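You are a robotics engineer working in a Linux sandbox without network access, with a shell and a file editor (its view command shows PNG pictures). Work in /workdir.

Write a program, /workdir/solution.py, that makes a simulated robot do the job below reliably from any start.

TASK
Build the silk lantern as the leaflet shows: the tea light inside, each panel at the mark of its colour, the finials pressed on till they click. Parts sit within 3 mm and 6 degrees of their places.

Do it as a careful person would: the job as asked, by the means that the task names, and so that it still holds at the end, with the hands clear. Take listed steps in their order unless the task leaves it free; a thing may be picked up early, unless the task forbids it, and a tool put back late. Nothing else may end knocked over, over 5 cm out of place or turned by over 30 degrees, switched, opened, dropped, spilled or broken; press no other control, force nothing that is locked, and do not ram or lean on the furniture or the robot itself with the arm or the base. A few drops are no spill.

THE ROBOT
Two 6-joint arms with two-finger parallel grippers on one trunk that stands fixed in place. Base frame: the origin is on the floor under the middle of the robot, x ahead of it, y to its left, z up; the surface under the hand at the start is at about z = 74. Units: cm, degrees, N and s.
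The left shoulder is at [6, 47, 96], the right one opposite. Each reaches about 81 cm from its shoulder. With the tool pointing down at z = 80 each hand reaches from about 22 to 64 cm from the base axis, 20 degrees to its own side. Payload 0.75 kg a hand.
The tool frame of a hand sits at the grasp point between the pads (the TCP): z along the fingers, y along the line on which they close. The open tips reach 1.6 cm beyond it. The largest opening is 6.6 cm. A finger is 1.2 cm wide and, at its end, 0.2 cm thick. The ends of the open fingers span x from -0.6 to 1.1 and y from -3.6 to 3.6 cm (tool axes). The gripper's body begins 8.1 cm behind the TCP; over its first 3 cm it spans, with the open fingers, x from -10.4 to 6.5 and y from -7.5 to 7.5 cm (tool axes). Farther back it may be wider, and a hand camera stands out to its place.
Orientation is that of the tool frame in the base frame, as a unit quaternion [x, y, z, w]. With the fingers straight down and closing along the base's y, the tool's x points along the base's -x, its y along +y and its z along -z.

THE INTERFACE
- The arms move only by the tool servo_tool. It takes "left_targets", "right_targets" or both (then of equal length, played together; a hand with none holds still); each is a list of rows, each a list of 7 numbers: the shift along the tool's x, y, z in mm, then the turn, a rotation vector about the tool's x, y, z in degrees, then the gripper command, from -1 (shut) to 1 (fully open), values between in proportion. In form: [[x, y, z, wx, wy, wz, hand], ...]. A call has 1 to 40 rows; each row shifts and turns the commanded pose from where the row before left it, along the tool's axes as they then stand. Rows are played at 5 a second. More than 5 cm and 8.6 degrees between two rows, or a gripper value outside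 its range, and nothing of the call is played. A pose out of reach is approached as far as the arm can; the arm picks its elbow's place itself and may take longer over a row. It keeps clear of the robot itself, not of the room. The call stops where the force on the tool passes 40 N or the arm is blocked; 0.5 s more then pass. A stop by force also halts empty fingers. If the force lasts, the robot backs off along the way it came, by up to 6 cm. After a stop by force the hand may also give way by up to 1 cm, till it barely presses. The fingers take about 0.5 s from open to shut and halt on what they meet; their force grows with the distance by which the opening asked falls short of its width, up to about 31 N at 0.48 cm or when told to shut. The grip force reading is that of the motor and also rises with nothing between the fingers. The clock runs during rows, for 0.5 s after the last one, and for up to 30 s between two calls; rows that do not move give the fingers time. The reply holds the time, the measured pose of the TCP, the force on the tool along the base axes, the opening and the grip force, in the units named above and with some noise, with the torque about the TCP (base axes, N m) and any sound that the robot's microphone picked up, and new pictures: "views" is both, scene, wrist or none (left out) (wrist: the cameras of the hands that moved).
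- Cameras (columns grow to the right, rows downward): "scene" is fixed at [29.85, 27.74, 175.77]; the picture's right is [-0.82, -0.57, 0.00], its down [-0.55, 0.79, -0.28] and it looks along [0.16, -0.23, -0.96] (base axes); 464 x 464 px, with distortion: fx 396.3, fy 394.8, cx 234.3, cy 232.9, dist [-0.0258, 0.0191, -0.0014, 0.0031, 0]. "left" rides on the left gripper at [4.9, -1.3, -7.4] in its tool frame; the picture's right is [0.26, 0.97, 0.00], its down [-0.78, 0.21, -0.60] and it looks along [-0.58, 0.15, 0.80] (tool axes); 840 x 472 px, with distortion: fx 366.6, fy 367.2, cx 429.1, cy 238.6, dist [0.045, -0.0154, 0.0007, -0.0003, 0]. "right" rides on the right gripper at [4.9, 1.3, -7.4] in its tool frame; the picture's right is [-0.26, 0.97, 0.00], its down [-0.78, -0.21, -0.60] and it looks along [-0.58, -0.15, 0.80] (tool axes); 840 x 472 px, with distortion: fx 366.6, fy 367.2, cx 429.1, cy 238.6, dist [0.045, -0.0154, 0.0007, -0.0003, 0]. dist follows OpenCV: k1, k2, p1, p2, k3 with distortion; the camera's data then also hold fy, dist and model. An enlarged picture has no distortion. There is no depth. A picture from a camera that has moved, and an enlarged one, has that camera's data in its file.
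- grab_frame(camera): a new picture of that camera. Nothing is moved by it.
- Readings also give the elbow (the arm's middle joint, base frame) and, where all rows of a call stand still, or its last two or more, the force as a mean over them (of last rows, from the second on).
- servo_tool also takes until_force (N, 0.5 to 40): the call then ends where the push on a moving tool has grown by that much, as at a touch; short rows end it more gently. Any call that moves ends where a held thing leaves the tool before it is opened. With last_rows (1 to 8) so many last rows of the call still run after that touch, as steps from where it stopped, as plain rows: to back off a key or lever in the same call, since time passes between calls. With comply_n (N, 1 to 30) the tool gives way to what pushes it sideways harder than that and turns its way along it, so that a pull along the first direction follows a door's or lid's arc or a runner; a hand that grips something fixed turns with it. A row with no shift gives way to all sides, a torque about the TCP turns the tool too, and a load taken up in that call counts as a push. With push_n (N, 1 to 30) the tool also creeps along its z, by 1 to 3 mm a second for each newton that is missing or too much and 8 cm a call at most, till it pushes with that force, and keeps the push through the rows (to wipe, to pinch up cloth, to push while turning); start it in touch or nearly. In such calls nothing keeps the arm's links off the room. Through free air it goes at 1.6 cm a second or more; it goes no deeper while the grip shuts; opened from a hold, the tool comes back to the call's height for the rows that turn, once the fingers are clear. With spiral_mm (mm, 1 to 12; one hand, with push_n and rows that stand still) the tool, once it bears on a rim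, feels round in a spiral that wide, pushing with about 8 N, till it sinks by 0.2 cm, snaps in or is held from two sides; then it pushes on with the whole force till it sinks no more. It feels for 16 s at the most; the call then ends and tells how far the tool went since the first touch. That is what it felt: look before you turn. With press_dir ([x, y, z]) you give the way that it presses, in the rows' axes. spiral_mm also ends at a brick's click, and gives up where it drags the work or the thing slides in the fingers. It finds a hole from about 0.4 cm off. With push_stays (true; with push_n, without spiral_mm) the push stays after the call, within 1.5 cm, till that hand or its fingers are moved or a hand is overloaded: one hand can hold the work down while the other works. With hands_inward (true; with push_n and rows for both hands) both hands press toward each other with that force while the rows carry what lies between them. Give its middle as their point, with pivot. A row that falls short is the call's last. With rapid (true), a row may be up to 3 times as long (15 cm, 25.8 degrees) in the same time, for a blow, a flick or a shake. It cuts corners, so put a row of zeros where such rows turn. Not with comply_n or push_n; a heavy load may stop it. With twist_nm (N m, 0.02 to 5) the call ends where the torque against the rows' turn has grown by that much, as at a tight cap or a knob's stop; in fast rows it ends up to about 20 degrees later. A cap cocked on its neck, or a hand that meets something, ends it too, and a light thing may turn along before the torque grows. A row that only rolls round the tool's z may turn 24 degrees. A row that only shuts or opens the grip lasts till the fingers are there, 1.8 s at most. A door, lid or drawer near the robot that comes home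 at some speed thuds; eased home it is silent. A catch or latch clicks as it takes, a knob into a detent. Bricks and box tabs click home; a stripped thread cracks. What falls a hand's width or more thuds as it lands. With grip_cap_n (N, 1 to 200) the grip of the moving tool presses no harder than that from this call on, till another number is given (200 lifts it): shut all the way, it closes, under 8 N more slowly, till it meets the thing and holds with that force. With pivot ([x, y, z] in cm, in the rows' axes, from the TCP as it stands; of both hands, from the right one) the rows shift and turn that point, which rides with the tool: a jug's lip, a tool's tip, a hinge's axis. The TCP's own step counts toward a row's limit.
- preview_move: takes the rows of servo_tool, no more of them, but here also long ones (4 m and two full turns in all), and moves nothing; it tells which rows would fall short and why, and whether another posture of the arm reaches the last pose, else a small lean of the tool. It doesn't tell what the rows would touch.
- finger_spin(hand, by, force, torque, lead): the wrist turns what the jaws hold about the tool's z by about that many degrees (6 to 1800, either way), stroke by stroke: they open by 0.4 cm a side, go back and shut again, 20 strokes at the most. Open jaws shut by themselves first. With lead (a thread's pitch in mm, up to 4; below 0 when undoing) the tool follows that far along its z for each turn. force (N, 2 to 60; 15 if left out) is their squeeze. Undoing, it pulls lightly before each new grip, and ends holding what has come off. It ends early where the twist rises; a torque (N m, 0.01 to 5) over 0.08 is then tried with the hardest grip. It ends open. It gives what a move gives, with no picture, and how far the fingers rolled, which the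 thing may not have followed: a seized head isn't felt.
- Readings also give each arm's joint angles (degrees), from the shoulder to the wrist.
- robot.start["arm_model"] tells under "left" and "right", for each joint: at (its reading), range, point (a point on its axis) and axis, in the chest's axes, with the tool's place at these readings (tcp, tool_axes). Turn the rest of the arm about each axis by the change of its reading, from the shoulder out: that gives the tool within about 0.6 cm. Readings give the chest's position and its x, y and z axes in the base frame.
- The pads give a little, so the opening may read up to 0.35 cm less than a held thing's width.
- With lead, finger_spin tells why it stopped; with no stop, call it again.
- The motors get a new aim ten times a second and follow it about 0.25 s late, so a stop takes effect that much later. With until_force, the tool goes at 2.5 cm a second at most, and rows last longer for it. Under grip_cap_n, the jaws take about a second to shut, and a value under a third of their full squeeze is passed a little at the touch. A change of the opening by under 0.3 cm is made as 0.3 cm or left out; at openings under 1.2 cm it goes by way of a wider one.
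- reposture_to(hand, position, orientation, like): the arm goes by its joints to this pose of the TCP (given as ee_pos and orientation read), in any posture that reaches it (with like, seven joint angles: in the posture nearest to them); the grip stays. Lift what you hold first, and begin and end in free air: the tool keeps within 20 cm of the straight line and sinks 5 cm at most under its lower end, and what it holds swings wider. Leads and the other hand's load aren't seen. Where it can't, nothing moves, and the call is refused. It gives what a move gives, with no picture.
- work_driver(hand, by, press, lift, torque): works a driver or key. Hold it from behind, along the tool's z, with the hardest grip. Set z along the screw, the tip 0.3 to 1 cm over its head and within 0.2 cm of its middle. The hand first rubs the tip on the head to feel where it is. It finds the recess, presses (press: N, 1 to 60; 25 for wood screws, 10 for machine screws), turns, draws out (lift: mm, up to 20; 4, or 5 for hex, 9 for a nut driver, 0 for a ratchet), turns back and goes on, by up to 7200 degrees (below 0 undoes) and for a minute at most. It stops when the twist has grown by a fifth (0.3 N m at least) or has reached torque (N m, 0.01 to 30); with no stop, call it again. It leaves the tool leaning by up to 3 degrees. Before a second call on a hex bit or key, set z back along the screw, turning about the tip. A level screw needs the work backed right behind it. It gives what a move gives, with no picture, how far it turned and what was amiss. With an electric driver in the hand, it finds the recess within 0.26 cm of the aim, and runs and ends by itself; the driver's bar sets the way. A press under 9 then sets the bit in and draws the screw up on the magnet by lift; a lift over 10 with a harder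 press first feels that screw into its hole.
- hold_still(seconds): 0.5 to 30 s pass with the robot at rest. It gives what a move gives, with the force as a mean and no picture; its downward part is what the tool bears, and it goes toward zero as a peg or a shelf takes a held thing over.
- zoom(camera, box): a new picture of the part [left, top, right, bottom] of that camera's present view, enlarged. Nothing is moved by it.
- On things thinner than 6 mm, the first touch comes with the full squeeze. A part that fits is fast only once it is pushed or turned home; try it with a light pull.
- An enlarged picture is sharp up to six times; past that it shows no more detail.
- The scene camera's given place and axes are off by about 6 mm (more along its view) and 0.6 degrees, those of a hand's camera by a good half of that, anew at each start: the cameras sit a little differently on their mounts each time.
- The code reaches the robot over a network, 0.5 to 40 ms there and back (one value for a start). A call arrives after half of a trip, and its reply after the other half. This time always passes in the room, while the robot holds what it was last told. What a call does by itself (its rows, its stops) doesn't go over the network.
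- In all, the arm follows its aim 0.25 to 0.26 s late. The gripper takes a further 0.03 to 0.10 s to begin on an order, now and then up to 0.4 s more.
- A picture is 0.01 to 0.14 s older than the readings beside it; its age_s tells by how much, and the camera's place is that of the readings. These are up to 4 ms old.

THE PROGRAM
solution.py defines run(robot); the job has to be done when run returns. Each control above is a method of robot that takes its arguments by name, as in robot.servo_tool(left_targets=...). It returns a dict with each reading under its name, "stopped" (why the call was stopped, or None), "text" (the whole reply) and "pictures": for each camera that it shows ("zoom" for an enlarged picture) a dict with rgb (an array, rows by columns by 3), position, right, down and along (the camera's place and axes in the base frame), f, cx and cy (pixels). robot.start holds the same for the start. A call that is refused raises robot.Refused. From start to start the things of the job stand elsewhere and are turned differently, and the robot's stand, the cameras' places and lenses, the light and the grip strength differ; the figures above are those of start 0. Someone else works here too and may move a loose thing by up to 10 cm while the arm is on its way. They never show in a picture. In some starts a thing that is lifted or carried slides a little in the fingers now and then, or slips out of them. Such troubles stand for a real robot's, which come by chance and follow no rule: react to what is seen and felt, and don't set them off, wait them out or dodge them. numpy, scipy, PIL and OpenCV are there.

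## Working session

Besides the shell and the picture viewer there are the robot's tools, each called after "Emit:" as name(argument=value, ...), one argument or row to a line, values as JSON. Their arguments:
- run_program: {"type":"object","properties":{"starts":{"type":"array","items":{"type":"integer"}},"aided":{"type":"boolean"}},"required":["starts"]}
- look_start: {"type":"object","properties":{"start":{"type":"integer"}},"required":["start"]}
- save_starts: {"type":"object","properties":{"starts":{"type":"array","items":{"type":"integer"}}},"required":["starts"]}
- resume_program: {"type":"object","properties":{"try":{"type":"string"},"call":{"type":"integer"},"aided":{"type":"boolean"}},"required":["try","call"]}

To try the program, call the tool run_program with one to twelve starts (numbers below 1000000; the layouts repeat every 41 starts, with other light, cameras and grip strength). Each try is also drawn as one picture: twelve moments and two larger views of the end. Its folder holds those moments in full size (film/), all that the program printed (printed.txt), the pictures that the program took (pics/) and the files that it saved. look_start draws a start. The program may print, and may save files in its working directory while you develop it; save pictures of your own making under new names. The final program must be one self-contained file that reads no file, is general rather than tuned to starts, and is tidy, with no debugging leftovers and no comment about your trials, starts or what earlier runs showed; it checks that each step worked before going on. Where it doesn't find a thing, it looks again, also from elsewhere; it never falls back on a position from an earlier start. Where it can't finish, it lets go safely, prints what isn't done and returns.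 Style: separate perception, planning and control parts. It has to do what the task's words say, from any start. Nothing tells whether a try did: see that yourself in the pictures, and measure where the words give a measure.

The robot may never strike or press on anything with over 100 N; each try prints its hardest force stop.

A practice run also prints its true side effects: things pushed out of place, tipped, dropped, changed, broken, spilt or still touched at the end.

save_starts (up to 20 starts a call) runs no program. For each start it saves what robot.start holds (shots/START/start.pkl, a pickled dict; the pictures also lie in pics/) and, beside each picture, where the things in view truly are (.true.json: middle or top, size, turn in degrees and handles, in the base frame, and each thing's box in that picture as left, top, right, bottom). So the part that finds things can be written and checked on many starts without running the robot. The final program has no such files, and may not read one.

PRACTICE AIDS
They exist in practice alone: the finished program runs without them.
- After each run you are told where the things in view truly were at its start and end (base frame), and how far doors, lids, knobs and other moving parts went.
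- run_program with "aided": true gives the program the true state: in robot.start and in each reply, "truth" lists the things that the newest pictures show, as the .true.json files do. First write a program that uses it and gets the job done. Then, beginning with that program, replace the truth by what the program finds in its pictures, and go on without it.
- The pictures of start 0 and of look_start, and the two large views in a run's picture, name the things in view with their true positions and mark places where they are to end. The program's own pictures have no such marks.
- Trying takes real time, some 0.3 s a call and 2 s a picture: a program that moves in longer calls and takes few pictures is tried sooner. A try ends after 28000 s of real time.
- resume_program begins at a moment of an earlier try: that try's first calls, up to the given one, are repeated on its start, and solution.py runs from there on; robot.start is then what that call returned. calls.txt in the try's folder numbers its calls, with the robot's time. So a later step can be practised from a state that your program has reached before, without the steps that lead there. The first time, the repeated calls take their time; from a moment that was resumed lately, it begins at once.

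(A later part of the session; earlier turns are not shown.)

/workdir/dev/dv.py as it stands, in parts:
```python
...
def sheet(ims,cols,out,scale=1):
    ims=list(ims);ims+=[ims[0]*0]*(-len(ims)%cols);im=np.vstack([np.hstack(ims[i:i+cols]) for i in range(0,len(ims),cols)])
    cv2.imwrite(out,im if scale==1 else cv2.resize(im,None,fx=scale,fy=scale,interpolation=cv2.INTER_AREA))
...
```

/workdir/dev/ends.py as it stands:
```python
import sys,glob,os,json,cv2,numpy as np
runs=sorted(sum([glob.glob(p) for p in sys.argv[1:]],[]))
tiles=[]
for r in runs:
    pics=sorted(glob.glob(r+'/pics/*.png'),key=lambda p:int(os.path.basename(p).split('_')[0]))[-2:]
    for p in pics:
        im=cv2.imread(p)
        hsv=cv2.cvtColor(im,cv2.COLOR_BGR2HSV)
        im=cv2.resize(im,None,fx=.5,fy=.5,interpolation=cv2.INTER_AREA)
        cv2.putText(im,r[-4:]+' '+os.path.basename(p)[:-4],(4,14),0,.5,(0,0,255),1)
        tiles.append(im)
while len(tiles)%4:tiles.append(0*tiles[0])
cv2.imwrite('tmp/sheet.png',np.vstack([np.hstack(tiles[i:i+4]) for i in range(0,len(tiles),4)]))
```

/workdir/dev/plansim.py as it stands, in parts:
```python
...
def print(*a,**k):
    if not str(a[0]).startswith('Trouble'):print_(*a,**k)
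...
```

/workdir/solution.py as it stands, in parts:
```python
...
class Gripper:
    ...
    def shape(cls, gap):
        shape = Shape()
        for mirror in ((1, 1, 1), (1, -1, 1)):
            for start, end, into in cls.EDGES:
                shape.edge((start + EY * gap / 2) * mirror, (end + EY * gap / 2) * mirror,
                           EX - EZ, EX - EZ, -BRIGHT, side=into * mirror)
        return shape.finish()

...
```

Emit:
run_program(
  starts=[7264,7265,7266,7267,7268,7305,7306,7294,7281,7303],
)

```text
start 7264: the program ran to its end; ended at 1585 s after 1049 calls; force stops 0; side effects: none; picture: runs/055_start7264/film.png
truly, at the start (base frame, cm): lantern base middle [44.9, 0.0, 80.3], turned 170.0 degrees; grooved post middle [52.6, -18.2, 79.5], turned -83.0 degrees; grooved post middle [59.1, -17.5, 79.5], turned -83.0 degrees; grooved post middle [53.3, -24.2, 79.5], turned -83.0 degrees; grooved post middle [59.8, -23.4, 79.5], turned -83.0 degrees; battery tea light middle [37.2, 27.3, 76.5], turned 80.0 degrees; red silk panel middle [51.4, 21.0, 79.3], turned -96.0 degrees; blue silk panel middle [62.4, 19.9, 79.3], turned -96.0 degrees; black silk panel middle [56.9, 20.5, 79.3], turned -96.0 degrees; yellow silk panel middle [46.0, 21.5, 79.3], turned -96.0 degrees; lantern top frame middle [42.3, -27.0, 76.4], turned -83.0 degrees; gold finial middle [54.5, -29.8, 75.8], turned 97.0 degrees; gold finial middle [58.6, -31.0, 75.8], turned 26.0 degrees; gold finial middle [52.9, -34.1, 75.8], turned 142.0 degrees; gold finial middle [60.8, -34.1, 75.8], turned 97.0 degrees; post board middle [49.0, -26.2, 75.2], turned -83.0 degrees
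truly, at the end (base frame, cm): lantern base middle [39.1, 1.3, 80.3], turned -177.0 degrees; grooved post middle [43.9, 6.5, 80.2], turned 93.0 degrees; battery tea light middle [39.1, 1.4, 77.1], turned 165.0 degrees; red silk panel middle [38.8, 6.3, 80.3], turned 2.0 degrees; yellow silk panel middle [44.1, 1.5, 80.3], turned -88.0 degrees; lantern top frame middle [39.1, 1.3, 85.3], turned -177.0 degrees; gold finial middle [44.3, -3.4, 86.8], turned 135.0 degrees; gold finial middle [34.3, -3.9, 86.8], turned -29.0 degrees; gold finial middle [43.8, 6.6, 86.8], turned -131.0 degrees; gold finial middle [33.8, 6.1, 86.8], turned 162.0 degrees; post board middle [49.0, -26.2, 75.2], turned -83.0 degrees; panel board middle [50.8, 21.1, 75.3], turned -96.0 degrees
Trouble: the black panel is not where it was
Trouble: the finial is not where it was
The lantern is built.

start 7265: the program ran to its end; ended at 1443 s after 968 calls; force stops 0; side effects: none; picture: runs/055_start7265/film.png
truly, at the start (base frame, cm): lantern base middle [49.1, -1.8, 80.3], turned -132.0 degrees; grooved post middle [47.7, -18.4, 79.5], turned -90.0 degrees; grooved post middle [54.2, -18.5, 79.5], turned -90.0 degrees; grooved post middle [47.7, -24.4, 79.5], turned -90.0 degrees; grooved post middle [54.2, -24.5, 79.5], turned -90.0 degrees; battery tea light middle [32.1, 23.7, 76.7], turned 98.0 degrees; red silk panel middle [44.9, 17.5, 79.3], turned -90.0 degrees; blue silk panel middle [55.9, 17.5, 79.3], turned -90.0 degrees; black silk panel middle [50.4, 17.5, 79.3], turned -90.0 degrees; yellow silk panel middle [39.4, 17.5, 79.3], turned -90.0 degrees; lantern top frame middle [36.4, -25.9, 76.4], turned -90.0 degrees; gold finial middle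 [48.2, -30.1, 75.8], turned 90.0 degrees; gold finial middle [54.0, -30.2, 75.8], turned 90.0 degrees; gold finial middle [46.9, -33.4, 75.8], turned -166.0 degrees; gold finial middle [54.0, -35.2, 75.8], turned 90.0 degrees; post board middle [43.2, -25.9, 75.2], turned -90.0 degrees
truly, at the end (base frame, cm): lantern base middle [33.4, -2.2, 80.3], turned 161.0 degrees; grooved post middle [30.4, 4.2, 80.1], turned -19.0 degrees; grooved post middle [27.0, -5.3, 80.1], turned 71.0 degrees; grooved post middle [39.8, 0.8, 80.1], turned -111.0 degrees; grooved post middle [36.5, -8.6, 80.1], turned 160.0 degrees; battery tea light middle [33.4, -2.2, 77.1], turned -41.0 degrees; red silk panel middle [35.1, 2.5, 80.3], turned -19.0 degrees; blue silk panel middle [28.7, -0.6, 80.3], turned -110.0 degrees; black silk panel middle [31.8, -7.0, 80.3], turned -20.0 degrees; lantern top frame middle [33.4, -2.3, 85.3], turned 161.0 degrees; gold finial middle [30.4, 4.1, 86.8], turned -141.0 degrees; gold finial middle [36.5, -8.6, 86.8], turned -170.0 degrees; gold finial middle [39.8, 0.8, 86.8], turned 128.0 degrees; gold finial middle [27.1, -5.3, 86.8], turned 157.0 degrees; post board middle [43.2, -25.9, 75.2], turned -90.0 degrees; panel board middle [44.8, 17.5, 75.3], turned -90.0 degrees
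The lantern is built.

start 7266: the program ran to its end; ended at 1679 s after 1054 calls; force stops 0; side effects: none; picture: runs/055_start7266/film.png
truly, at the start (base frame, cm): lantern base middle [49.9, 5.9, 80.3], turned -115.0 degrees; grooved post middle [55.0, -13.6, 79.5], turned -87.0 degrees; grooved post middle [61.5, -13.3, 79.5], turned -87.0 degrees; grooved post middle [55.2, -19.6, 79.5], turned -87.0 degrees; grooved post middle [61.7, -19.3, 79.5], turned -87.0 degrees; battery tea light middle [36.4, 24.8, 76.7], turned 162.0 degrees; red silk panel middle [49.8, 26.1, 79.3], turned -91.0 degrees; blue silk panel middle [60.8, 25.9, 79.3], turned -91.0 degrees; black silk panel middle [55.3, 26.0, 79.3], turned -91.0 degrees; yellow silk panel middle [44.3, 26.2, 79.3], turned -91.0 degrees; lantern top frame middle [44.0, -21.6, 76.4], turned -87.0 degrees; gold finial middle [56.0, -25.2, 75.8], turned 93.0 degrees; gold finial middle [63.4, -23.2, 75.8], turned -27.0 degrees; gold finial middle [60.1, -26.9, 75.8], turned -87.0 degrees; gold finial middle [64.6, -33.2, 74.9], turned 3.0 degrees; panel board middle [50.0, 26.1, 75.3], turned -91.0 degrees
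truly, at the end (base frame, cm): lantern base middle [38.3, 1.5, 80.3], turned -105.0 degrees; grooved post middle [44.4, 5.0, 80.1], turned -15.0 degrees; grooved post middle [32.2, -2.0, 80.1], turned -105.0 degrees; grooved post middle [34.8, 7.6, 80.1], turned -106.0 degrees; battery tea light middle [38.3, 1.5, 77.1], turned -48.0 degrees; black silk panel middle [43.1, 0.2, 80.3], turned -104.0 degrees; yellow silk panel middle [39.6, 6.3, 80.3], turned 165.0 degrees; lantern top frame middle [38.3, 1.5, 85.3], turned -15.0 degrees; gold finial middle [44.4, 5.0, 86.8], turned 82.0 degrees; gold finial middle [41.8, -4.6, 86.8], turned -16.0 degrees; gold finial middle [34.8, 7.6, 86.8], turned -48.0 degrees; gold finial middle [32.2, -2.0, 86.8], turned -167.0 degrees; panel board middle [49.2, 26.2, 75.3], turned -91.0 degrees; post board middle [50.8, -21.2, 75.2], turned -87.0 degrees
Trouble: the base is not where it was
The lantern is built.

start 7267: the program ran to its end; ended at 1557 s after 1108 calls; force stops 0; side effects: none; picture: runs/055_start7267/film.png
truly, at the start (base frame, cm): lantern base middle [53.6, 4.0, 80.3], turned -8.0 degrees; grooved post middle [49.3, -14.2, 79.5], turned -84.0 degrees; grooved post middle [55.8, -13.6, 79.5], turned -84.0 degrees; grooved post middle [49.9, -20.2, 79.5], turned -84.0 degrees; grooved post middle [56.4, -19.6, 79.5], turned -84.0 degrees; battery tea light middle [30.7, 24.8, 76.4], turned 79.0 degrees; red silk panel middle [45.8, 25.1, 79.3], turned -83.0 degrees; blue silk panel middle [56.7, 26.4, 79.3], turned -83.0 degrees; black silk panel middle [51.3, 25.8, 79.3], turned -83.0 degrees; yellow silk panel middle [40.4, 24.5, 79.3], turned -83.0 degrees; lantern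 top frame middle [38.8, -22.8, 76.4], turned -84.0 degrees; gold finial middle [51.0, -25.8, 75.8], turned 96.0 degrees; gold finial middle [56.7, -25.3, 75.8], turned 96.0 degrees; gold finial middle [54.7, -31.5, 75.8], turned 139.0 degrees; gold finial middle [59.1, -31.4, 75.8], turned 113.0 degrees; panel board middle [46.0, 25.2, 75.3], turned -83.0 degrees
truly, at the end (base frame, cm): lantern base middle [34.4, 4.5, 80.3], turned -2.0 degrees; grooved post middle [29.6, 9.7, 80.1], turned -3.0 degrees; grooved post middle [39.6, 9.3, 80.2], turned -92.0 degrees; battery tea light middle [34.4, 4.6, 77.1], turned -97.0 degrees; red silk panel middle [34.1, -0.5, 80.3], turned -2.0 degrees; blue silk panel middle [39.4, 4.3, 80.3], turned -93.0 degrees; black silk panel middle [34.6, 9.5, 80.3], turned -3.0 degrees; lantern top frame middle [34.4, 4.5, 85.3], turned 178.0 degrees; gold finial middle [39.6, 9.3, 86.8], turned -177.0 degrees; gold finial middle [39.2, -0.7, 86.8], turned 127.0 degrees; gold finial middle [29.6, 9.7, 86.8], turned -119.0 degrees; gold finial middle [29.2, -0.3, 86.8], turned 177.0 degrees; panel board middle [46.1, 25.2, 75.3], turned -83.0 degrees; post board middle [45.6, -22.1, 75.2], turned -84.0 degrees
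The lantern is built.

start 7268: the program ran to its end; ended at 1672 s after 1149 calls; force stops 0; side effects: none; picture: runs/055_start7268/film.png
truly, at the start (base frame, cm): lantern base middle [52.4, 1.5, 80.3], turned 130.0 degrees; grooved post middle [51.9, -17.4, 79.5], turned -90.0 degrees; grooved post middle [58.4, -17.3, 79.5], turned -90.0 degrees; grooved post middle [52.0, -23.4, 79.5], turned -90.0 degrees; grooved post middle [58.5, -23.3, 79.5], turned -90.0 degrees; battery tea light middle [36.0, 17.3, 76.4], turned 143.0 degrees; red silk panel middle [45.0, 24.2, 79.3], turned -103.0 degrees; blue silk panel middle [55.8, 21.8, 79.3], turned -103.0 degrees; black silk panel middle [50.4, 23.0, 79.3], turned -103.0 degrees; yellow silk panel middle [39.7, 25.5, 79.3], turned -103.0 degrees; lantern top frame middle [40.7, -24.9, 76.4], turned -90.0 degrees; gold finial middle [49.7, -28.8, 75.8], turned 64.0 degrees; gold finial middle [58.3, -29.0, 75.8], turned 90.0 degrees; gold finial middle [49.9, -32.6, 75.8], turned -132.0 degrees; gold finial middle [60.2, -38.4, 75.0], turned 68.0 degrees; panel board middle [45.2, 24.2, 75.3], turned -103.0 degrees
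truly, at the end (base frame, cm): lantern base middle [32.9, 0.3, 80.3], turned 172.0 degrees; grooved post middle [27.2, -4.0, 80.1], turned -98.0 degrees; grooved post middle [37.1, -5.3, 80.1], turned -8.0 degrees; battery tea light middle [32.8, 0.3, 77.1], turned 137.0 degrees; black silk panel middle [32.2, -4.7, 80.3], turned 172.0 degrees; yellow silk panel middle [37.8, -0.4, 80.3], turned 82.0 degrees; lantern top frame middle [32.8, 0.3, 85.3], turned 172.0 degrees; gold finial middle [28.6, 6.0, 86.8], turned 140.0 degrees; gold finial middle [37.1, -5.3, 86.8], turned 138.0 degrees; gold finial middle [38.5, 4.6, 86.8], turned -158.0 degrees; gold finial middle [27.2, -3.9, 86.8], turned 120.0 degrees; panel board middle [45.0, 24.3, 75.3], turned -103.0 degrees; post board middle [47.4, -25.1, 75.2], turned -89.0 degrees
Trouble: the base is not where it was
The lantern is built.

start 7305: the program ran to its end; ended at 1741 s after 1161 calls; force stops 1, the hardest at 40 N; side effects: none; picture: runs/055_start7305/film.png
truly, at the start (base frame, cm): lantern base middle [44.9, 0.0, 80.3], turned 170.0 degrees; grooved post middle [52.6, -18.2, 79.5], turned -83.0 degrees; grooved post middle [59.1, -17.5, 79.5], turned -83.0 degrees; grooved post middle [53.3, -24.2, 79.5], turned -83.0 degrees; grooved post middle [59.8, -23.4, 79.5], turned -83.0 degrees; battery tea light middle [37.2, 27.3, 76.5], turned 80.0 degrees; red silk panel middle [51.4, 21.0, 79.3], turned -96.0 degrees; blue silk panel middle [62.4, 19.9, 79.3], turned -96.0 degrees; black silk panel middle [56.9, 20.5, 79.3], turned -96.0 degrees; yellow silk panel middle [46.0, 21.5, 79.3], turned -96.0 degrees; lantern top frame middle [42.3, -27.0, 76.4],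 turned -83.0 degrees; gold finial middle [54.5, -29.8, 75.8], turned 97.0 degrees; gold finial middle [58.6, -31.0, 75.8], turned 26.0 degrees; gold finial middle [52.9, -34.1, 75.8], turned 142.0 degrees; gold finial middle [60.8, -34.1, 75.8], turned 97.0 degrees; panel board middle [51.6, 21.0, 75.3], turned -96.0 degrees
truly, at the end (base frame, cm): lantern base middle [41.4, -4.4, 80.3], turned -149.0 degrees; grooved post middle [48.3, -6.1, 80.1], turned -149.0 degrees; grooved post middle [43.2, 2.5, 80.2], turned -149.0 degrees; grooved post middle [39.7, -11.3, 80.2], turned -59.0 degrees; battery tea light middle [41.5, -4.3, 77.1], turned -166.0 degrees; red silk panel middle [38.8, -0.1, 80.3], turned 31.0 degrees; black silk panel middle [44.0, -8.7, 80.3], turned 31.0 degrees; yellow silk panel middle [45.7, -1.8, 80.3], turned 121.0 degrees; lantern top frame middle [41.4, -4.4, 85.3], turned 121.0 degrees; gold finial middle [48.3, -6.1, 86.8], turned 22.0 degrees; gold finial middle [39.7, -11.2, 86.8], turned 51.0 degrees; gold finial middle [43.1, 2.5, 86.8], turned -145.0 degrees; gold finial middle [34.6, -2.6, 86.8], turned 41.0 degrees; post board middle [48.9, -26.3, 75.2], turned -84.0 degrees; panel board middle [51.5, 21.0, 75.3], turned -96.0 degrees
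The lantern is built.

start 7306: the program ran to its end; ended at 1310 s after 869 calls; force stops 1, the hardest at 40 N; side effects: none; picture: runs/055_start7306/film.png
truly, at the start (base frame, cm): lantern base middle [49.1, -1.8, 80.3], turned -132.0 degrees; grooved post middle [47.8, -18.4, 79.5], turned -90.0 degrees; grooved post middle [54.3, -18.4, 79.5], turned -90.0 degrees; grooved post middle [47.7, -24.4, 79.5], turned -90.0 degrees; grooved post middle [54.2, -24.4, 79.5], turned -90.0 degrees; battery tea light middle [32.1, 23.7, 76.7], turned 98.0 degrees; red silk panel middle [44.9, 17.5, 79.3], turned -90.0 degrees; blue silk panel middle [55.9, 17.5, 79.3], turned -90.0 degrees; black silk panel middle [50.4, 17.5, 79.3], turned -90.0 degrees; yellow silk panel middle [39.4, 17.5, 79.3], turned -90.0 degrees; lantern top frame middle [36.4, -25.9, 76.4], turned -90.0 degrees; gold finial middle [48.2, -30.1, 75.8], turned 90.0 degrees; gold finial middle [54.0, -30.1, 75.8], turned 90.0 degrees; gold finial middle [46.9, -33.4, 75.8], turned -166.0 degrees; gold finial middle [54.0, -35.1, 75.8], turned 90.0 degrees; post board middle [43.2, -25.9, 75.2], turned -90.0 degrees
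truly, at the end (base frame, cm): lantern base middle [34.8, -1.6, 80.3], turned 156.0 degrees; grooved post middle [37.4, -8.2, 80.1], turned 155.0 degrees; grooved post middle [28.3, -4.1, 80.1], turned 66.0 degrees; grooved post middle [41.5, 1.0, 80.1], turned -114.0 degrees; grooved post middle [32.4, 5.0, 80.1], turned -23.0 degrees; battery tea light middle [34.8, -1.5, 77.1], turned -50.0 degrees; red silk panel middle [36.9, 3.1, 80.3], turned -24.0 degrees; blue silk panel middle [30.3, 0.5, 80.3], turned -114.0 degrees; black silk panel middle [32.8, -6.1, 80.3], turned -25.0 degrees; lantern top frame middle [34.8, -1.6, 85.3], turned 155.0 degrees; gold finial middle [32.3, 5.1, 86.8], turned -145.0 degrees; gold finial middle [28.2, -4.1, 86.8], turned -177.0 degrees; gold finial middle [41.5, 0.9, 86.8], turned 123.0 degrees; gold finial middle [37.3, -8.2, 86.8], turned 105.0 degrees; post board middle [43.2, -25.9, 75.2], turned -90.0 degrees; panel board middle [44.7, 17.5, 75.3], turned -90.0 degrees
The lantern is built.

start 7294: the program ran to its end; ended at 1969 s after 1304 calls; force stops 0; side effects: none; picture: runs/055_start7294/film.png
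truly, at the start (base frame, cm): lantern base middle [57.1, -4.3, 80.3], turned -117.0 degrees; grooved post middle [57.2, -21.3, 79.5], turned -91.0 degrees; grooved post middle [63.7, -21.4, 79.5], turned -91.0 degrees; grooved post middle [57.1, -27.3, 79.5], turned -91.0 degrees; grooved post middle [63.6, -27.4, 79.5], turned -91.0 degrees; battery tea light middle [45.3, 23.3, 76.7], turned -11.0 degrees; red silk panel middle [55.9, 16.7, 79.3], turned -98.0 degrees; blue silk panel middle [66.8, 15.2, 79.3], turned -98.0 degrees; black silk panel middle [61.3, 16.0, 79.3], turned -98.0 degrees; yellow silk panel middle [50.4, 17.4, 79.3], turned -98.0 degrees; lantern top frame middle [45.8, -28.7, 76.4], turned -91.0 degrees; gold finial middle [57.5, -33.0, 75.8], turned 89.0 degrees; gold finial middle [63.3, -33.1, 75.8], turned 89.0 degrees; gold finial middle [61.9, -42.8, 75.0], turned 161.0 degrees; gold finial middle [69.9, -41.3, 75.0], turned 17.0 degrees; panel board middle [56.0, 16.7, 75.3], turned -98.0 degrees
truly, at the end (base frame, cm): lantern base middle [43.9, 0.0, 80.3], turned -97.0 degrees; grooved post middle [39.5, 5.5, 80.1], turned -95.0 degrees; grooved post middle [38.3, -4.4, 80.1], turned -97.0 degrees; grooved post middle [49.5, 4.3, 80.1], turned -97.0 degrees; grooved post middle [48.3, -5.6, 80.1], turned -7.0 degrees; battery tea light middle [43.9, 0.0, 77.1], turned -137.0 degrees; red silk panel middle [38.9, 0.5, 80.3], turned 83.0 degrees; blue silk panel middle [43.3, -5.0, 80.3], turned -7.0 degrees; black silk panel middle [48.9, -0.7, 80.3], turned -97.0 degrees; yellow silk panel middle [44.5, 4.9, 80.3], turned 173.0 degrees; lantern top frame middle [43.9, -0.1, 85.3], turned -7.0 degrees; gold finial middle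 [49.4, 4.3, 86.8], turned 72.0 degrees; gold finial middle [39.5, 5.5, 86.8], turned 126.0 degrees; gold finial middle [48.2, -5.6, 86.8], turned 148.0 degrees; gold finial middle [38.3, -4.4, 86.8], turned 20.0 degrees; post board middle [52.6, -28.8, 75.2], turned -91.0 degrees
Trouble: no way to bring a tea light to its place
Trouble: the part has met something
The lantern is built.

start 7281: the program ran to its end; ended at 1879 s after 1228 calls; force stops 0; side effects: none; picture: runs/055_start7281/film.png
truly, at the start (base frame, cm): lantern base middle [54.5, 9.4, 80.3], turned -137.0 degrees; grooved post middle [54.5, -8.0, 79.5], turned -90.0 degrees; grooved post middle [61.0, -8.0, 79.5], turned -90.0 degrees; grooved post middle [54.5, -14.0, 79.5], turned -90.0 degrees; grooved post middle [61.0, -14.0, 79.5], turned -90.0 degrees; battery tea light middle [35.0, 32.8, 76.5], turned 114.0 degrees; red silk panel middle [50.4, 32.7, 79.3], turned -107.0 degrees; blue silk panel middle [60.9, 29.4, 79.3], turned -107.0 degrees; black silk panel middle [55.7, 31.1, 79.3], turned -107.0 degrees; yellow silk panel middle [45.2, 34.3, 79.3], turned -107.0 degrees; lantern top frame middle [43.2, -15.5, 76.4], turned -90.0 degrees; gold finial middle [55.0, -19.7, 75.8], turned 90.0 degrees; gold finial middle [63.4, -21.3, 75.8], turned -166.0 degrees; gold finial middle [54.4, -28.9, 74.9], turned 177.0 degrees; gold finial middle [62.9, -28.7, 74.9], turned -160.0 degrees; panel board middle [50.6, 32.6, 75.3], turned -107.0 degrees
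truly, at the end (base frame, cm): lantern base middle [38.0, 4.8, 80.3], turned 168.0 degrees; grooved post middle [32.0, 1.0, 80.1], turned -12.0 degrees; grooved post middle [41.8, -1.1, 80.1], turned -12.0 degrees; battery tea light middle [38.0, 4.9, 77.1], turned -109.0 degrees; red silk panel middle [39.1, 9.7, 80.3], turned -13.0 degrees; black silk panel middle [37.0, 0.0, 80.3], turned 168.0 degrees; yellow silk panel middle [42.9, 3.8, 80.3], turned 78.0 degrees; lantern top frame middle [37.9, 4.8, 85.3], turned -12.0 degrees; gold finial middle [43.9, 8.7, 86.8], turned -96.0 degrees; gold finial middle [34.1, 10.8, 86.8], turned -104.0 degrees; gold finial middle [41.8, -1.1, 86.8], turned -69.0 degrees; gold finial middle [32.0, 1.0, 86.8], turned 34.0 degrees; panel board middle [50.6, 32.6, 75.3], turned -107.0 degrees; post board middle [50.0, -15.6, 75.2], turned -90.0 degrees
Trouble: the arm met something on its way
Trouble: the top frame has slipped out of the fingers
Trouble: the finial is not where it was
The lantern is built.

start 7303: the program ran to its end; ended at 1505 s after 985 calls; force stops 0; side effects: none; picture: runs/055_start7303/film.png
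truly, at the start (base frame, cm): lantern base middle [44.1, 13.0, 80.3], turned 78.0 degrees; grooved post middle [46.3, -3.1, 79.5], turned -89.0 degrees; grooved post middle [52.7, -3.0, 79.5], turned -89.0 degrees; grooved post middle [46.4, -9.1, 79.5], turned -89.0 degrees; grooved post middle [52.9, -9.0, 79.5], turned -89.0 degrees; battery tea light middle [30.8, 24.5, 76.4], turned 82.0 degrees; red silk panel middle [40.3, 32.8, 79.3], turned -92.0 degrees; blue silk panel middle [51.3, 32.5, 79.3], turned -92.0 degrees; black silk panel middle [45.8, 32.7, 79.3], turned -92.0 degrees; yellow silk panel middle [34.8, 33.0, 79.3], turned -92.0 degrees; lantern top frame middle [35.1, -10.9, 76.4], turned -89.0 degrees; gold finial middle [45.8, -13.7, 75.8], turned -118.0 degrees; gold finial middle [50.4, -13.0, 75.8], turned -43.0 degrees; gold finial middle [47.2, -19.8, 75.8], turned 91.0 degrees; gold finial middle [49.7, -28.0, 75.0], turned -123.0 degrees; post board middle [41.9, -10.7, 75.2], turned -89.0 degrees
truly, at the end (base frame, cm): lantern base middle [30.7, 10.4, 80.3], turned 69.0 degrees; grooved post middle [24.3, 7.5, 80.1], turned -20.0 degrees; grooved post middle [33.6, 4.0, 80.2], turned -21.0 degrees; battery tea light middle [30.7, 10.5, 77.1], turned -120.0 degrees; blue silk panel middle [32.5, 15.1, 80.3], turned -20.0 degrees; black silk panel middle [26.1, 12.2, 80.3], turned 69.0 degrees; yellow silk panel middle [29.0, 5.7, 80.3], turned 160.0 degrees; lantern top frame middle [30.7, 10.5, 85.3], turned 159.0 degrees; gold finial middle [24.3, 7.5, 86.8], turned -72.0 degrees; gold finial middle [27.8, 16.9, 86.8], turned 49.0 degrees; gold finial middle [33.6, 4.0, 86.8], turned 176.0 degrees; gold finial middle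 [37.2, 13.4, 86.8], turned -3.0 degrees; panel board middle [40.3, 32.8, 75.3], turned -92.0 degrees; post board middle [41.9, -10.7, 75.2], turned -89.0 degrees
The lantern is built.
```

```bash
cd /workdir && python dev/ends.py 'runs/054_*' 'runs/055_*' && python - <<'E'
import cv2,numpy as np
im=cv2.imread('tmp/sheet.png');h=236
rows=[im[i:i+h] for i in range(0,im.shape[0],h)]
tiles=[r[:,j:j+420] for r in rows for j in range(0,1680,420)]
tiles=[cv2.resize(t,(336,189),interpolation=cv2.INTER_AREA) for t in tiles]
while len(tiles)%6:tiles.append(0*tiles[0])
cv2.imwrite('tmp/sheet2.png',np.vstack([np.hstack(tiles[i:i+6]) for i in range(0,len(tiles),6)]))
E
cat runs/05[2-5]_*/printed.txt | sort | uniq -c | sort -rn; head -3 runs/055_start7281/calls.txt | cut -c1-200; cmp solution.py runs/055_start7303/solution.py && echo same
```

```text
     46 The lantern is built.
      9 Trouble: the finial is not where it was
      4 Trouble: the part has met something
      3 Trouble: the black panel is not where it was
      3 Trouble: the base is not where it was
      2 Trouble: the base lies otherwise than it seemed
      2 Trouble: the arm met something on its way
      2 Trouble: no way to bring a tea light to its place
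      1 Trouble: the top frame has slipped out of the fingers
      1 Trouble: the blue panel is not where it was
      1 Trouble: out of reach
      1 Trouble: no way to bring a red panel to its place
      1 Trouble: no clear way
1 1.3 s reposture_to
2 2.1 s reposture_to
3 3.3 s servo_tool
same
```

View /workdir/tmp/sheet2.png

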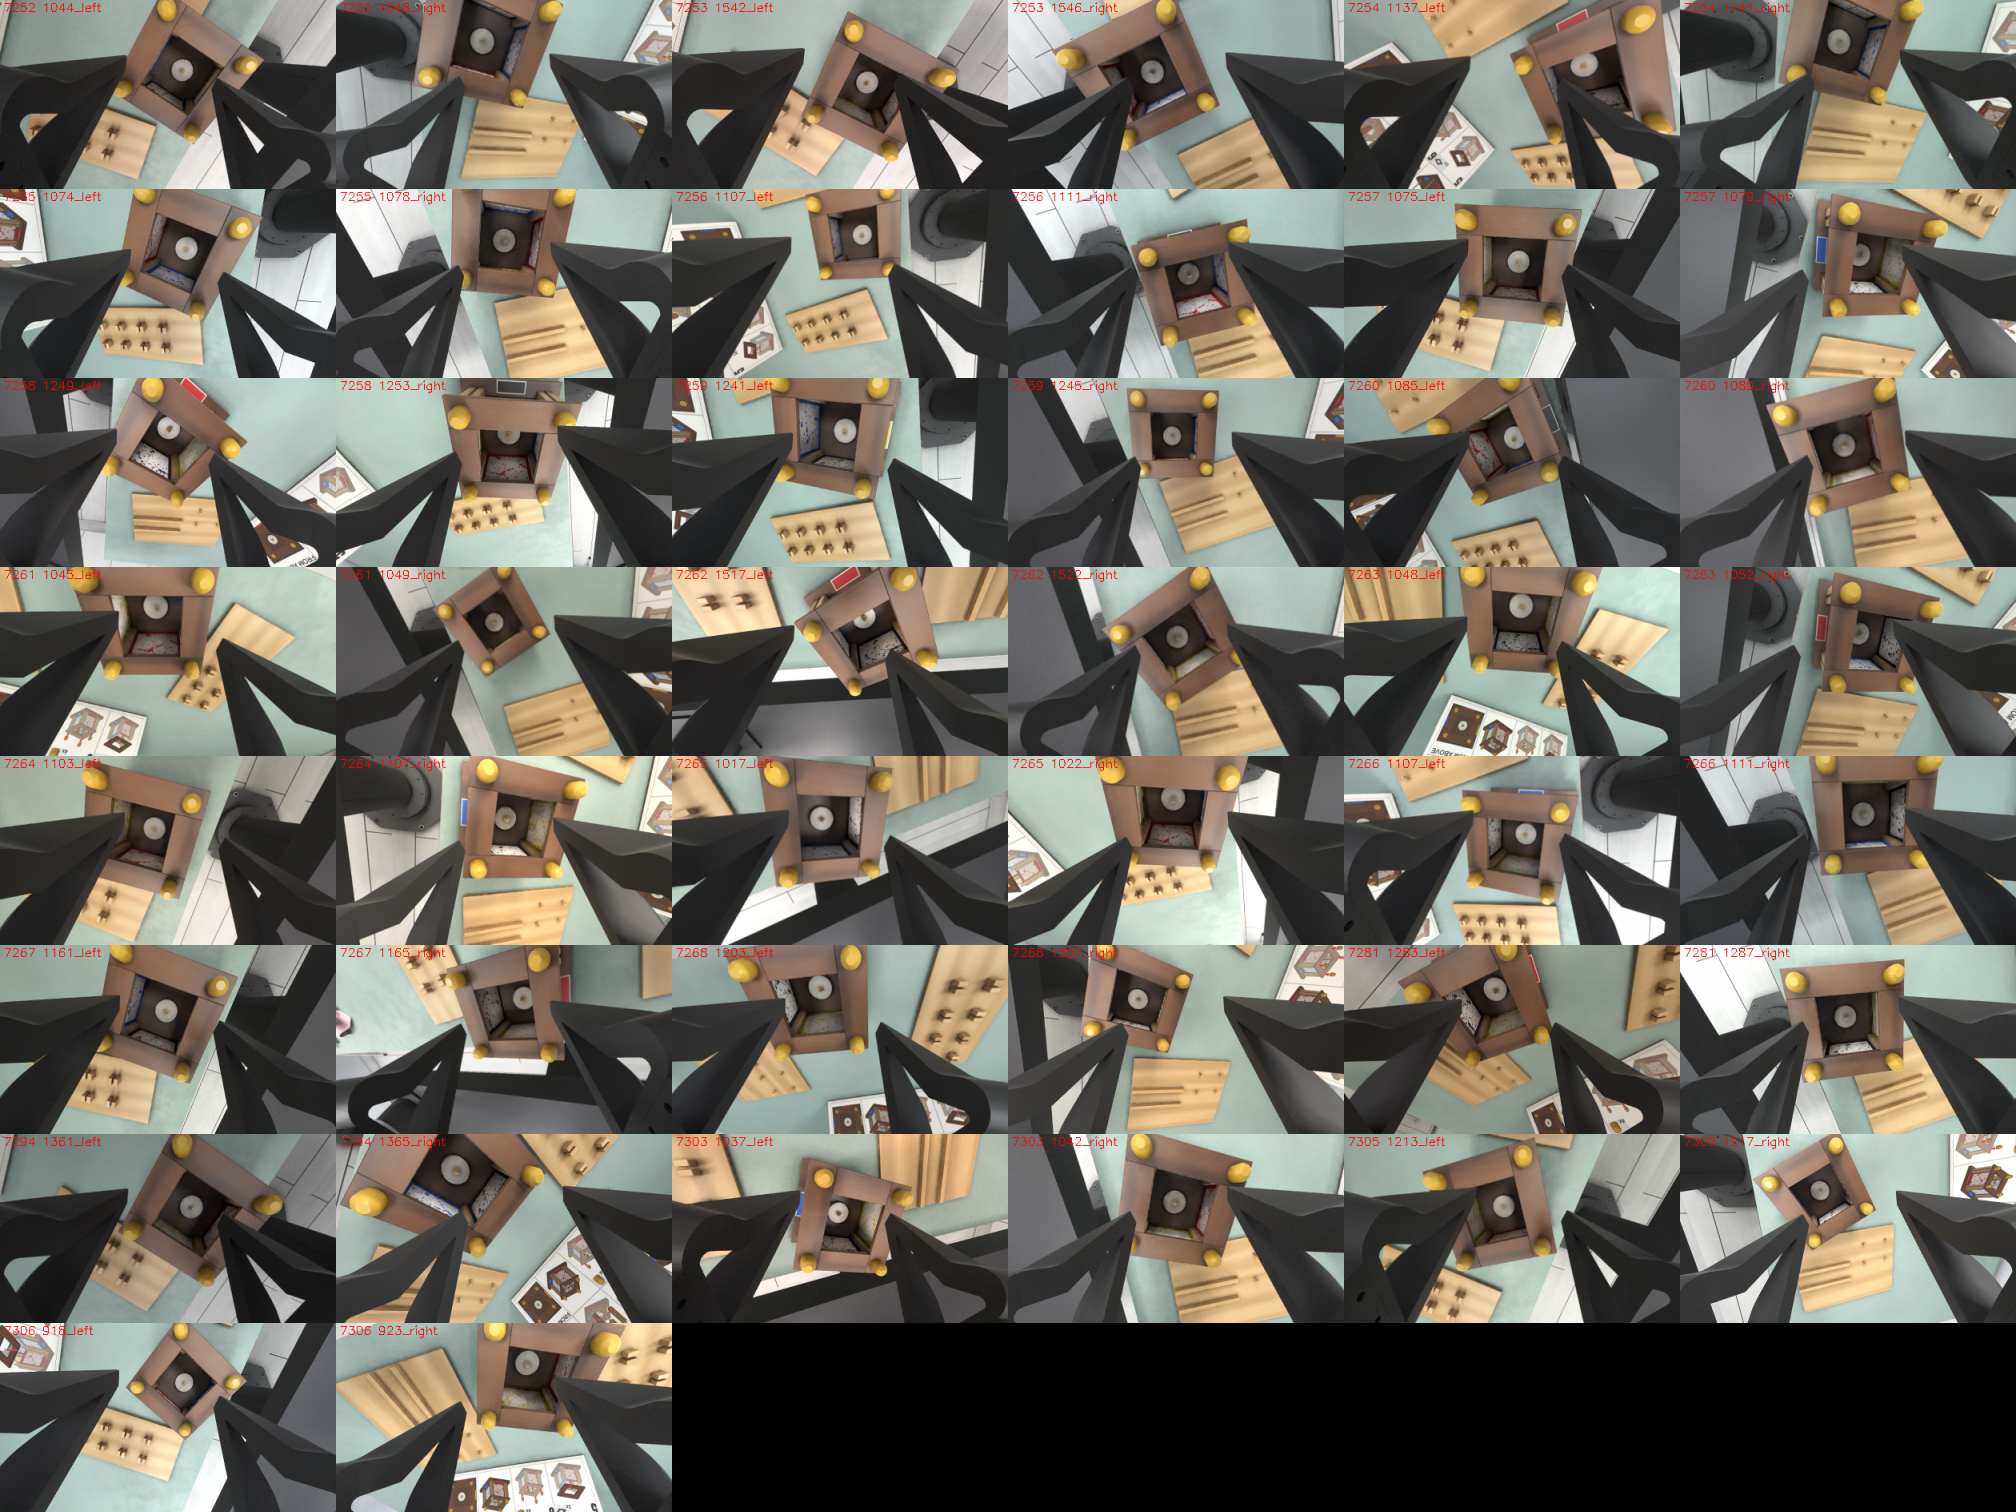

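```bash
cd /workdir && python - <<'E'
import glob,os,cv2,numpy as np,json
r='runs/055_start7281'
pics=sorted(glob.glob(r+'/pics/*_right.png'),key=lambda p:int(os.path.basename(p).split('_')[0]))
idx=[int(os.path.basename(p).split('_')[0]) for p in pics]
sel=[p for p,i in zip(pics,idx) if 780<i<1010]
print(len(sel),[int(os.path.basename(p).split('_')[0]) for p in sel])
tiles=[]
for p in sel[:42]:
    im=cv2.resize(cv2.imread(p),(280,157),interpolation=cv2.INTER_AREA)
    cv2.putText(im,os.path.basename(p)[:-4],(4,14),0,.5,(0,0,255),1);tiles.append(im)
while len(tiles)%6:tiles.append(0*tiles[0])
cv2.imwrite('tmp/sheet.png',np.vstack([np.hstack(tiles[i:i+6]) for i in range(0,len(tiles),6)]))
E
```

```text
37 [782, 785, 797, 809, 815, 820, 824, 827, 831, 834, 837, 840, 843, 846, 849, 852, 855, 859, 862, 867, 870, 879, 882, 886, 889, 891, 902, 905, 915, 921, 943, 968, 970, 984, 987, 991, 1004]
```

View /workdir/tmp/sheet.png

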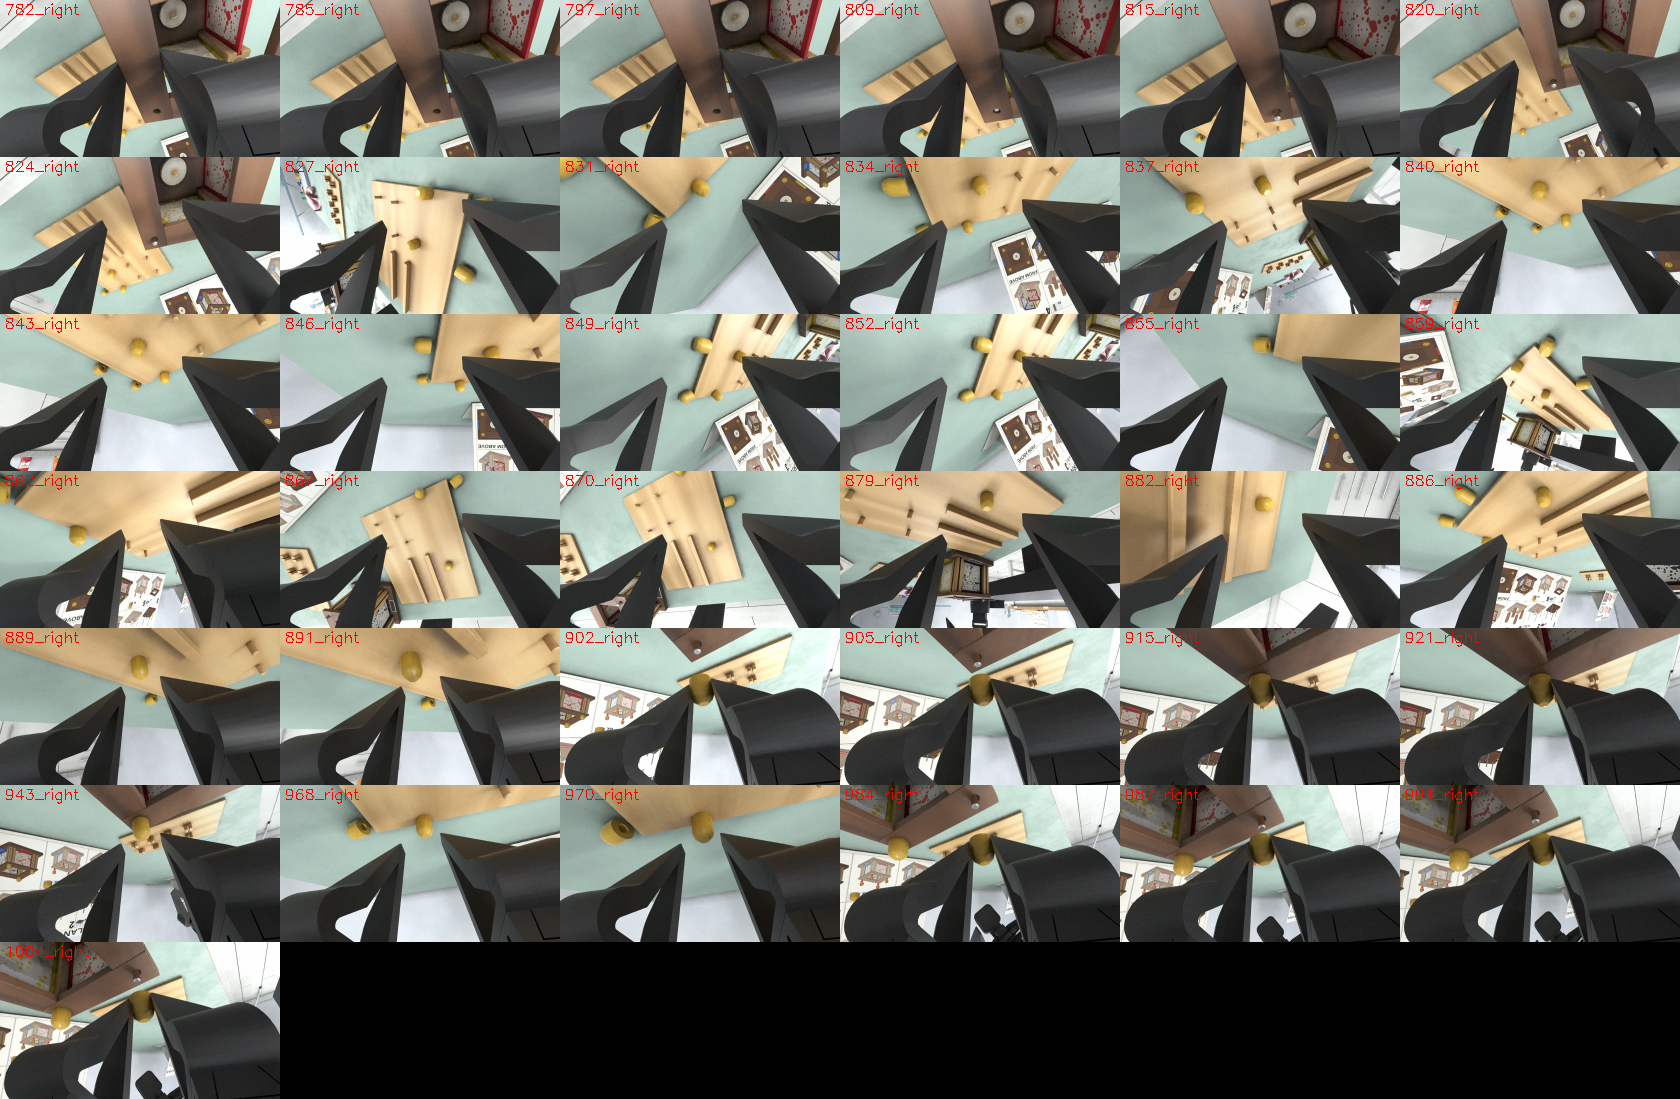

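```bash
cd /workdir && python - <<'E'
import glob,os,cv2,numpy as np,json
r='runs/055_start7281'
pics=sorted(glob.glob(r+'/pics/*.png'),key=lambda p:int(os.path.basename(p).split('_')[0]))
idx=[int(os.path.basename(p).split('_')[0]) for p in pics]
sel=[p for p,i in zip(pics,idx) if i<783][-24:]
tiles=[]
for p in sel:
    im=cv2.resize(cv2.imread(p),(280,157),interpolation=cv2.INTER_AREA)
    cv2.putText(im,os.path.basename(p)[:-4],(4,14),0,.5,(0,0,255),1);tiles.append(im)
cv2.imwrite('tmp/sheet.png',np.vstack([np.hstack(tiles[i:i+6]) for i in range(0,len(tiles),6)]))
E
grep -nE "#" solution.py | grep -viE "^\S+\s*# (=|-)" | cut -c1-140 | head -50
```

```text
24:# Geometry
161:# Shapes
168:# The board in which the panels stand: its box, and how far its last panel is from its middle.
172:# Directions in log RGB in which a material stands out from what is around it.
279:# The order of the leaflet, and where the parts belong in the frame of the base.
396:    # A finger from its tip to its knuckle: z, the least and the greatest x, its thickness.
400:    # The edges of a finger that its camera sees, and the side on which the finger lies.
403:    # Centres and half sizes of the rail, the camera, the bracket opposite it and the wrist.
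406:    # The corners that come lowest when the hand leans back.
451:# Perception
454:# Materials by log red/green, log green/blue and log brightness against the table: mean and spread.
573:        # Blur acts on linear light, so that is where the edge's exact place is taken from.
715:                # The samples of one line share their bias, so a long line counts for little more.
1009:# The ways in which a thing may rest on the table or on a board: the pose, the doubt in its height
1010:# and in its tilt, and a handicap for the unusual ones.
1107:            # A jump is believed only if the edges lie clearly better there than part of the way.
1370:# Planning
1402:# Per kind of part: its width in the grip, the opening to take it with, the squeeze that it bears,
1403:# the lift that frees it, how far above its seat it first meets the lantern, the play that it has there,
1404:# and its grasps with what each costs in sight or in risk when the part is put in.
1429:# Poses at which the lower edge of the shut finger tips bears on the top of a finial.
1437:    # The robot's own deck and the columns of its arms.
1458:# One carry: the arm, the turn under which the thing is taken, the grasp, the pose to bring it to,
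1459:# which of the goals that is (None for a stop on the way), and the cost of all that is still to do.
1467:    # Strain counts for more at a seat, which may turn out to be a little farther off than it seemed.
1469:    # The farthest that a panel may be left to slide down its grooves.
1579:        # Fingers that shut up or down a slope tip the part over as they meet it.
1902:# Control
1908:    # How far the command leads each joint while that moves down and while it moves up.
2121:# Task
```

View /workdir/tmp/sheet.png

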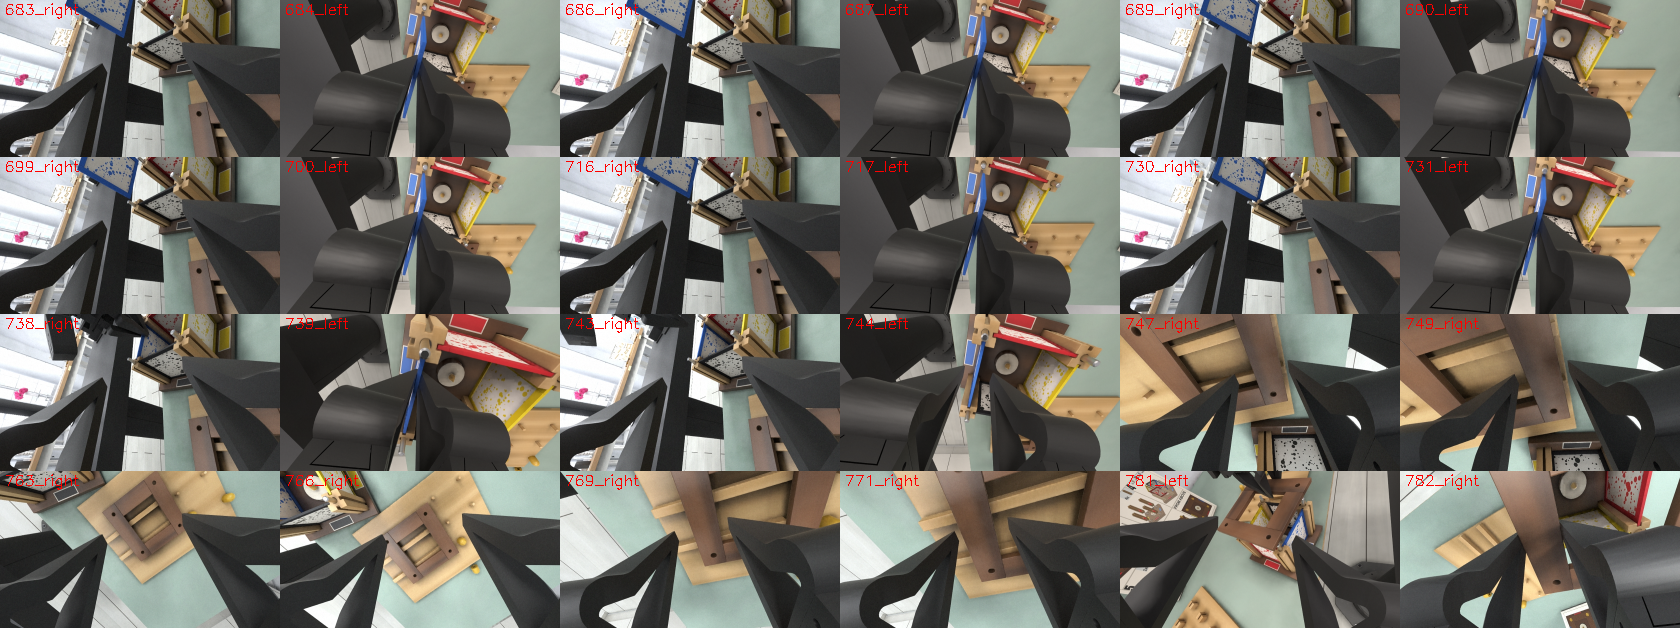

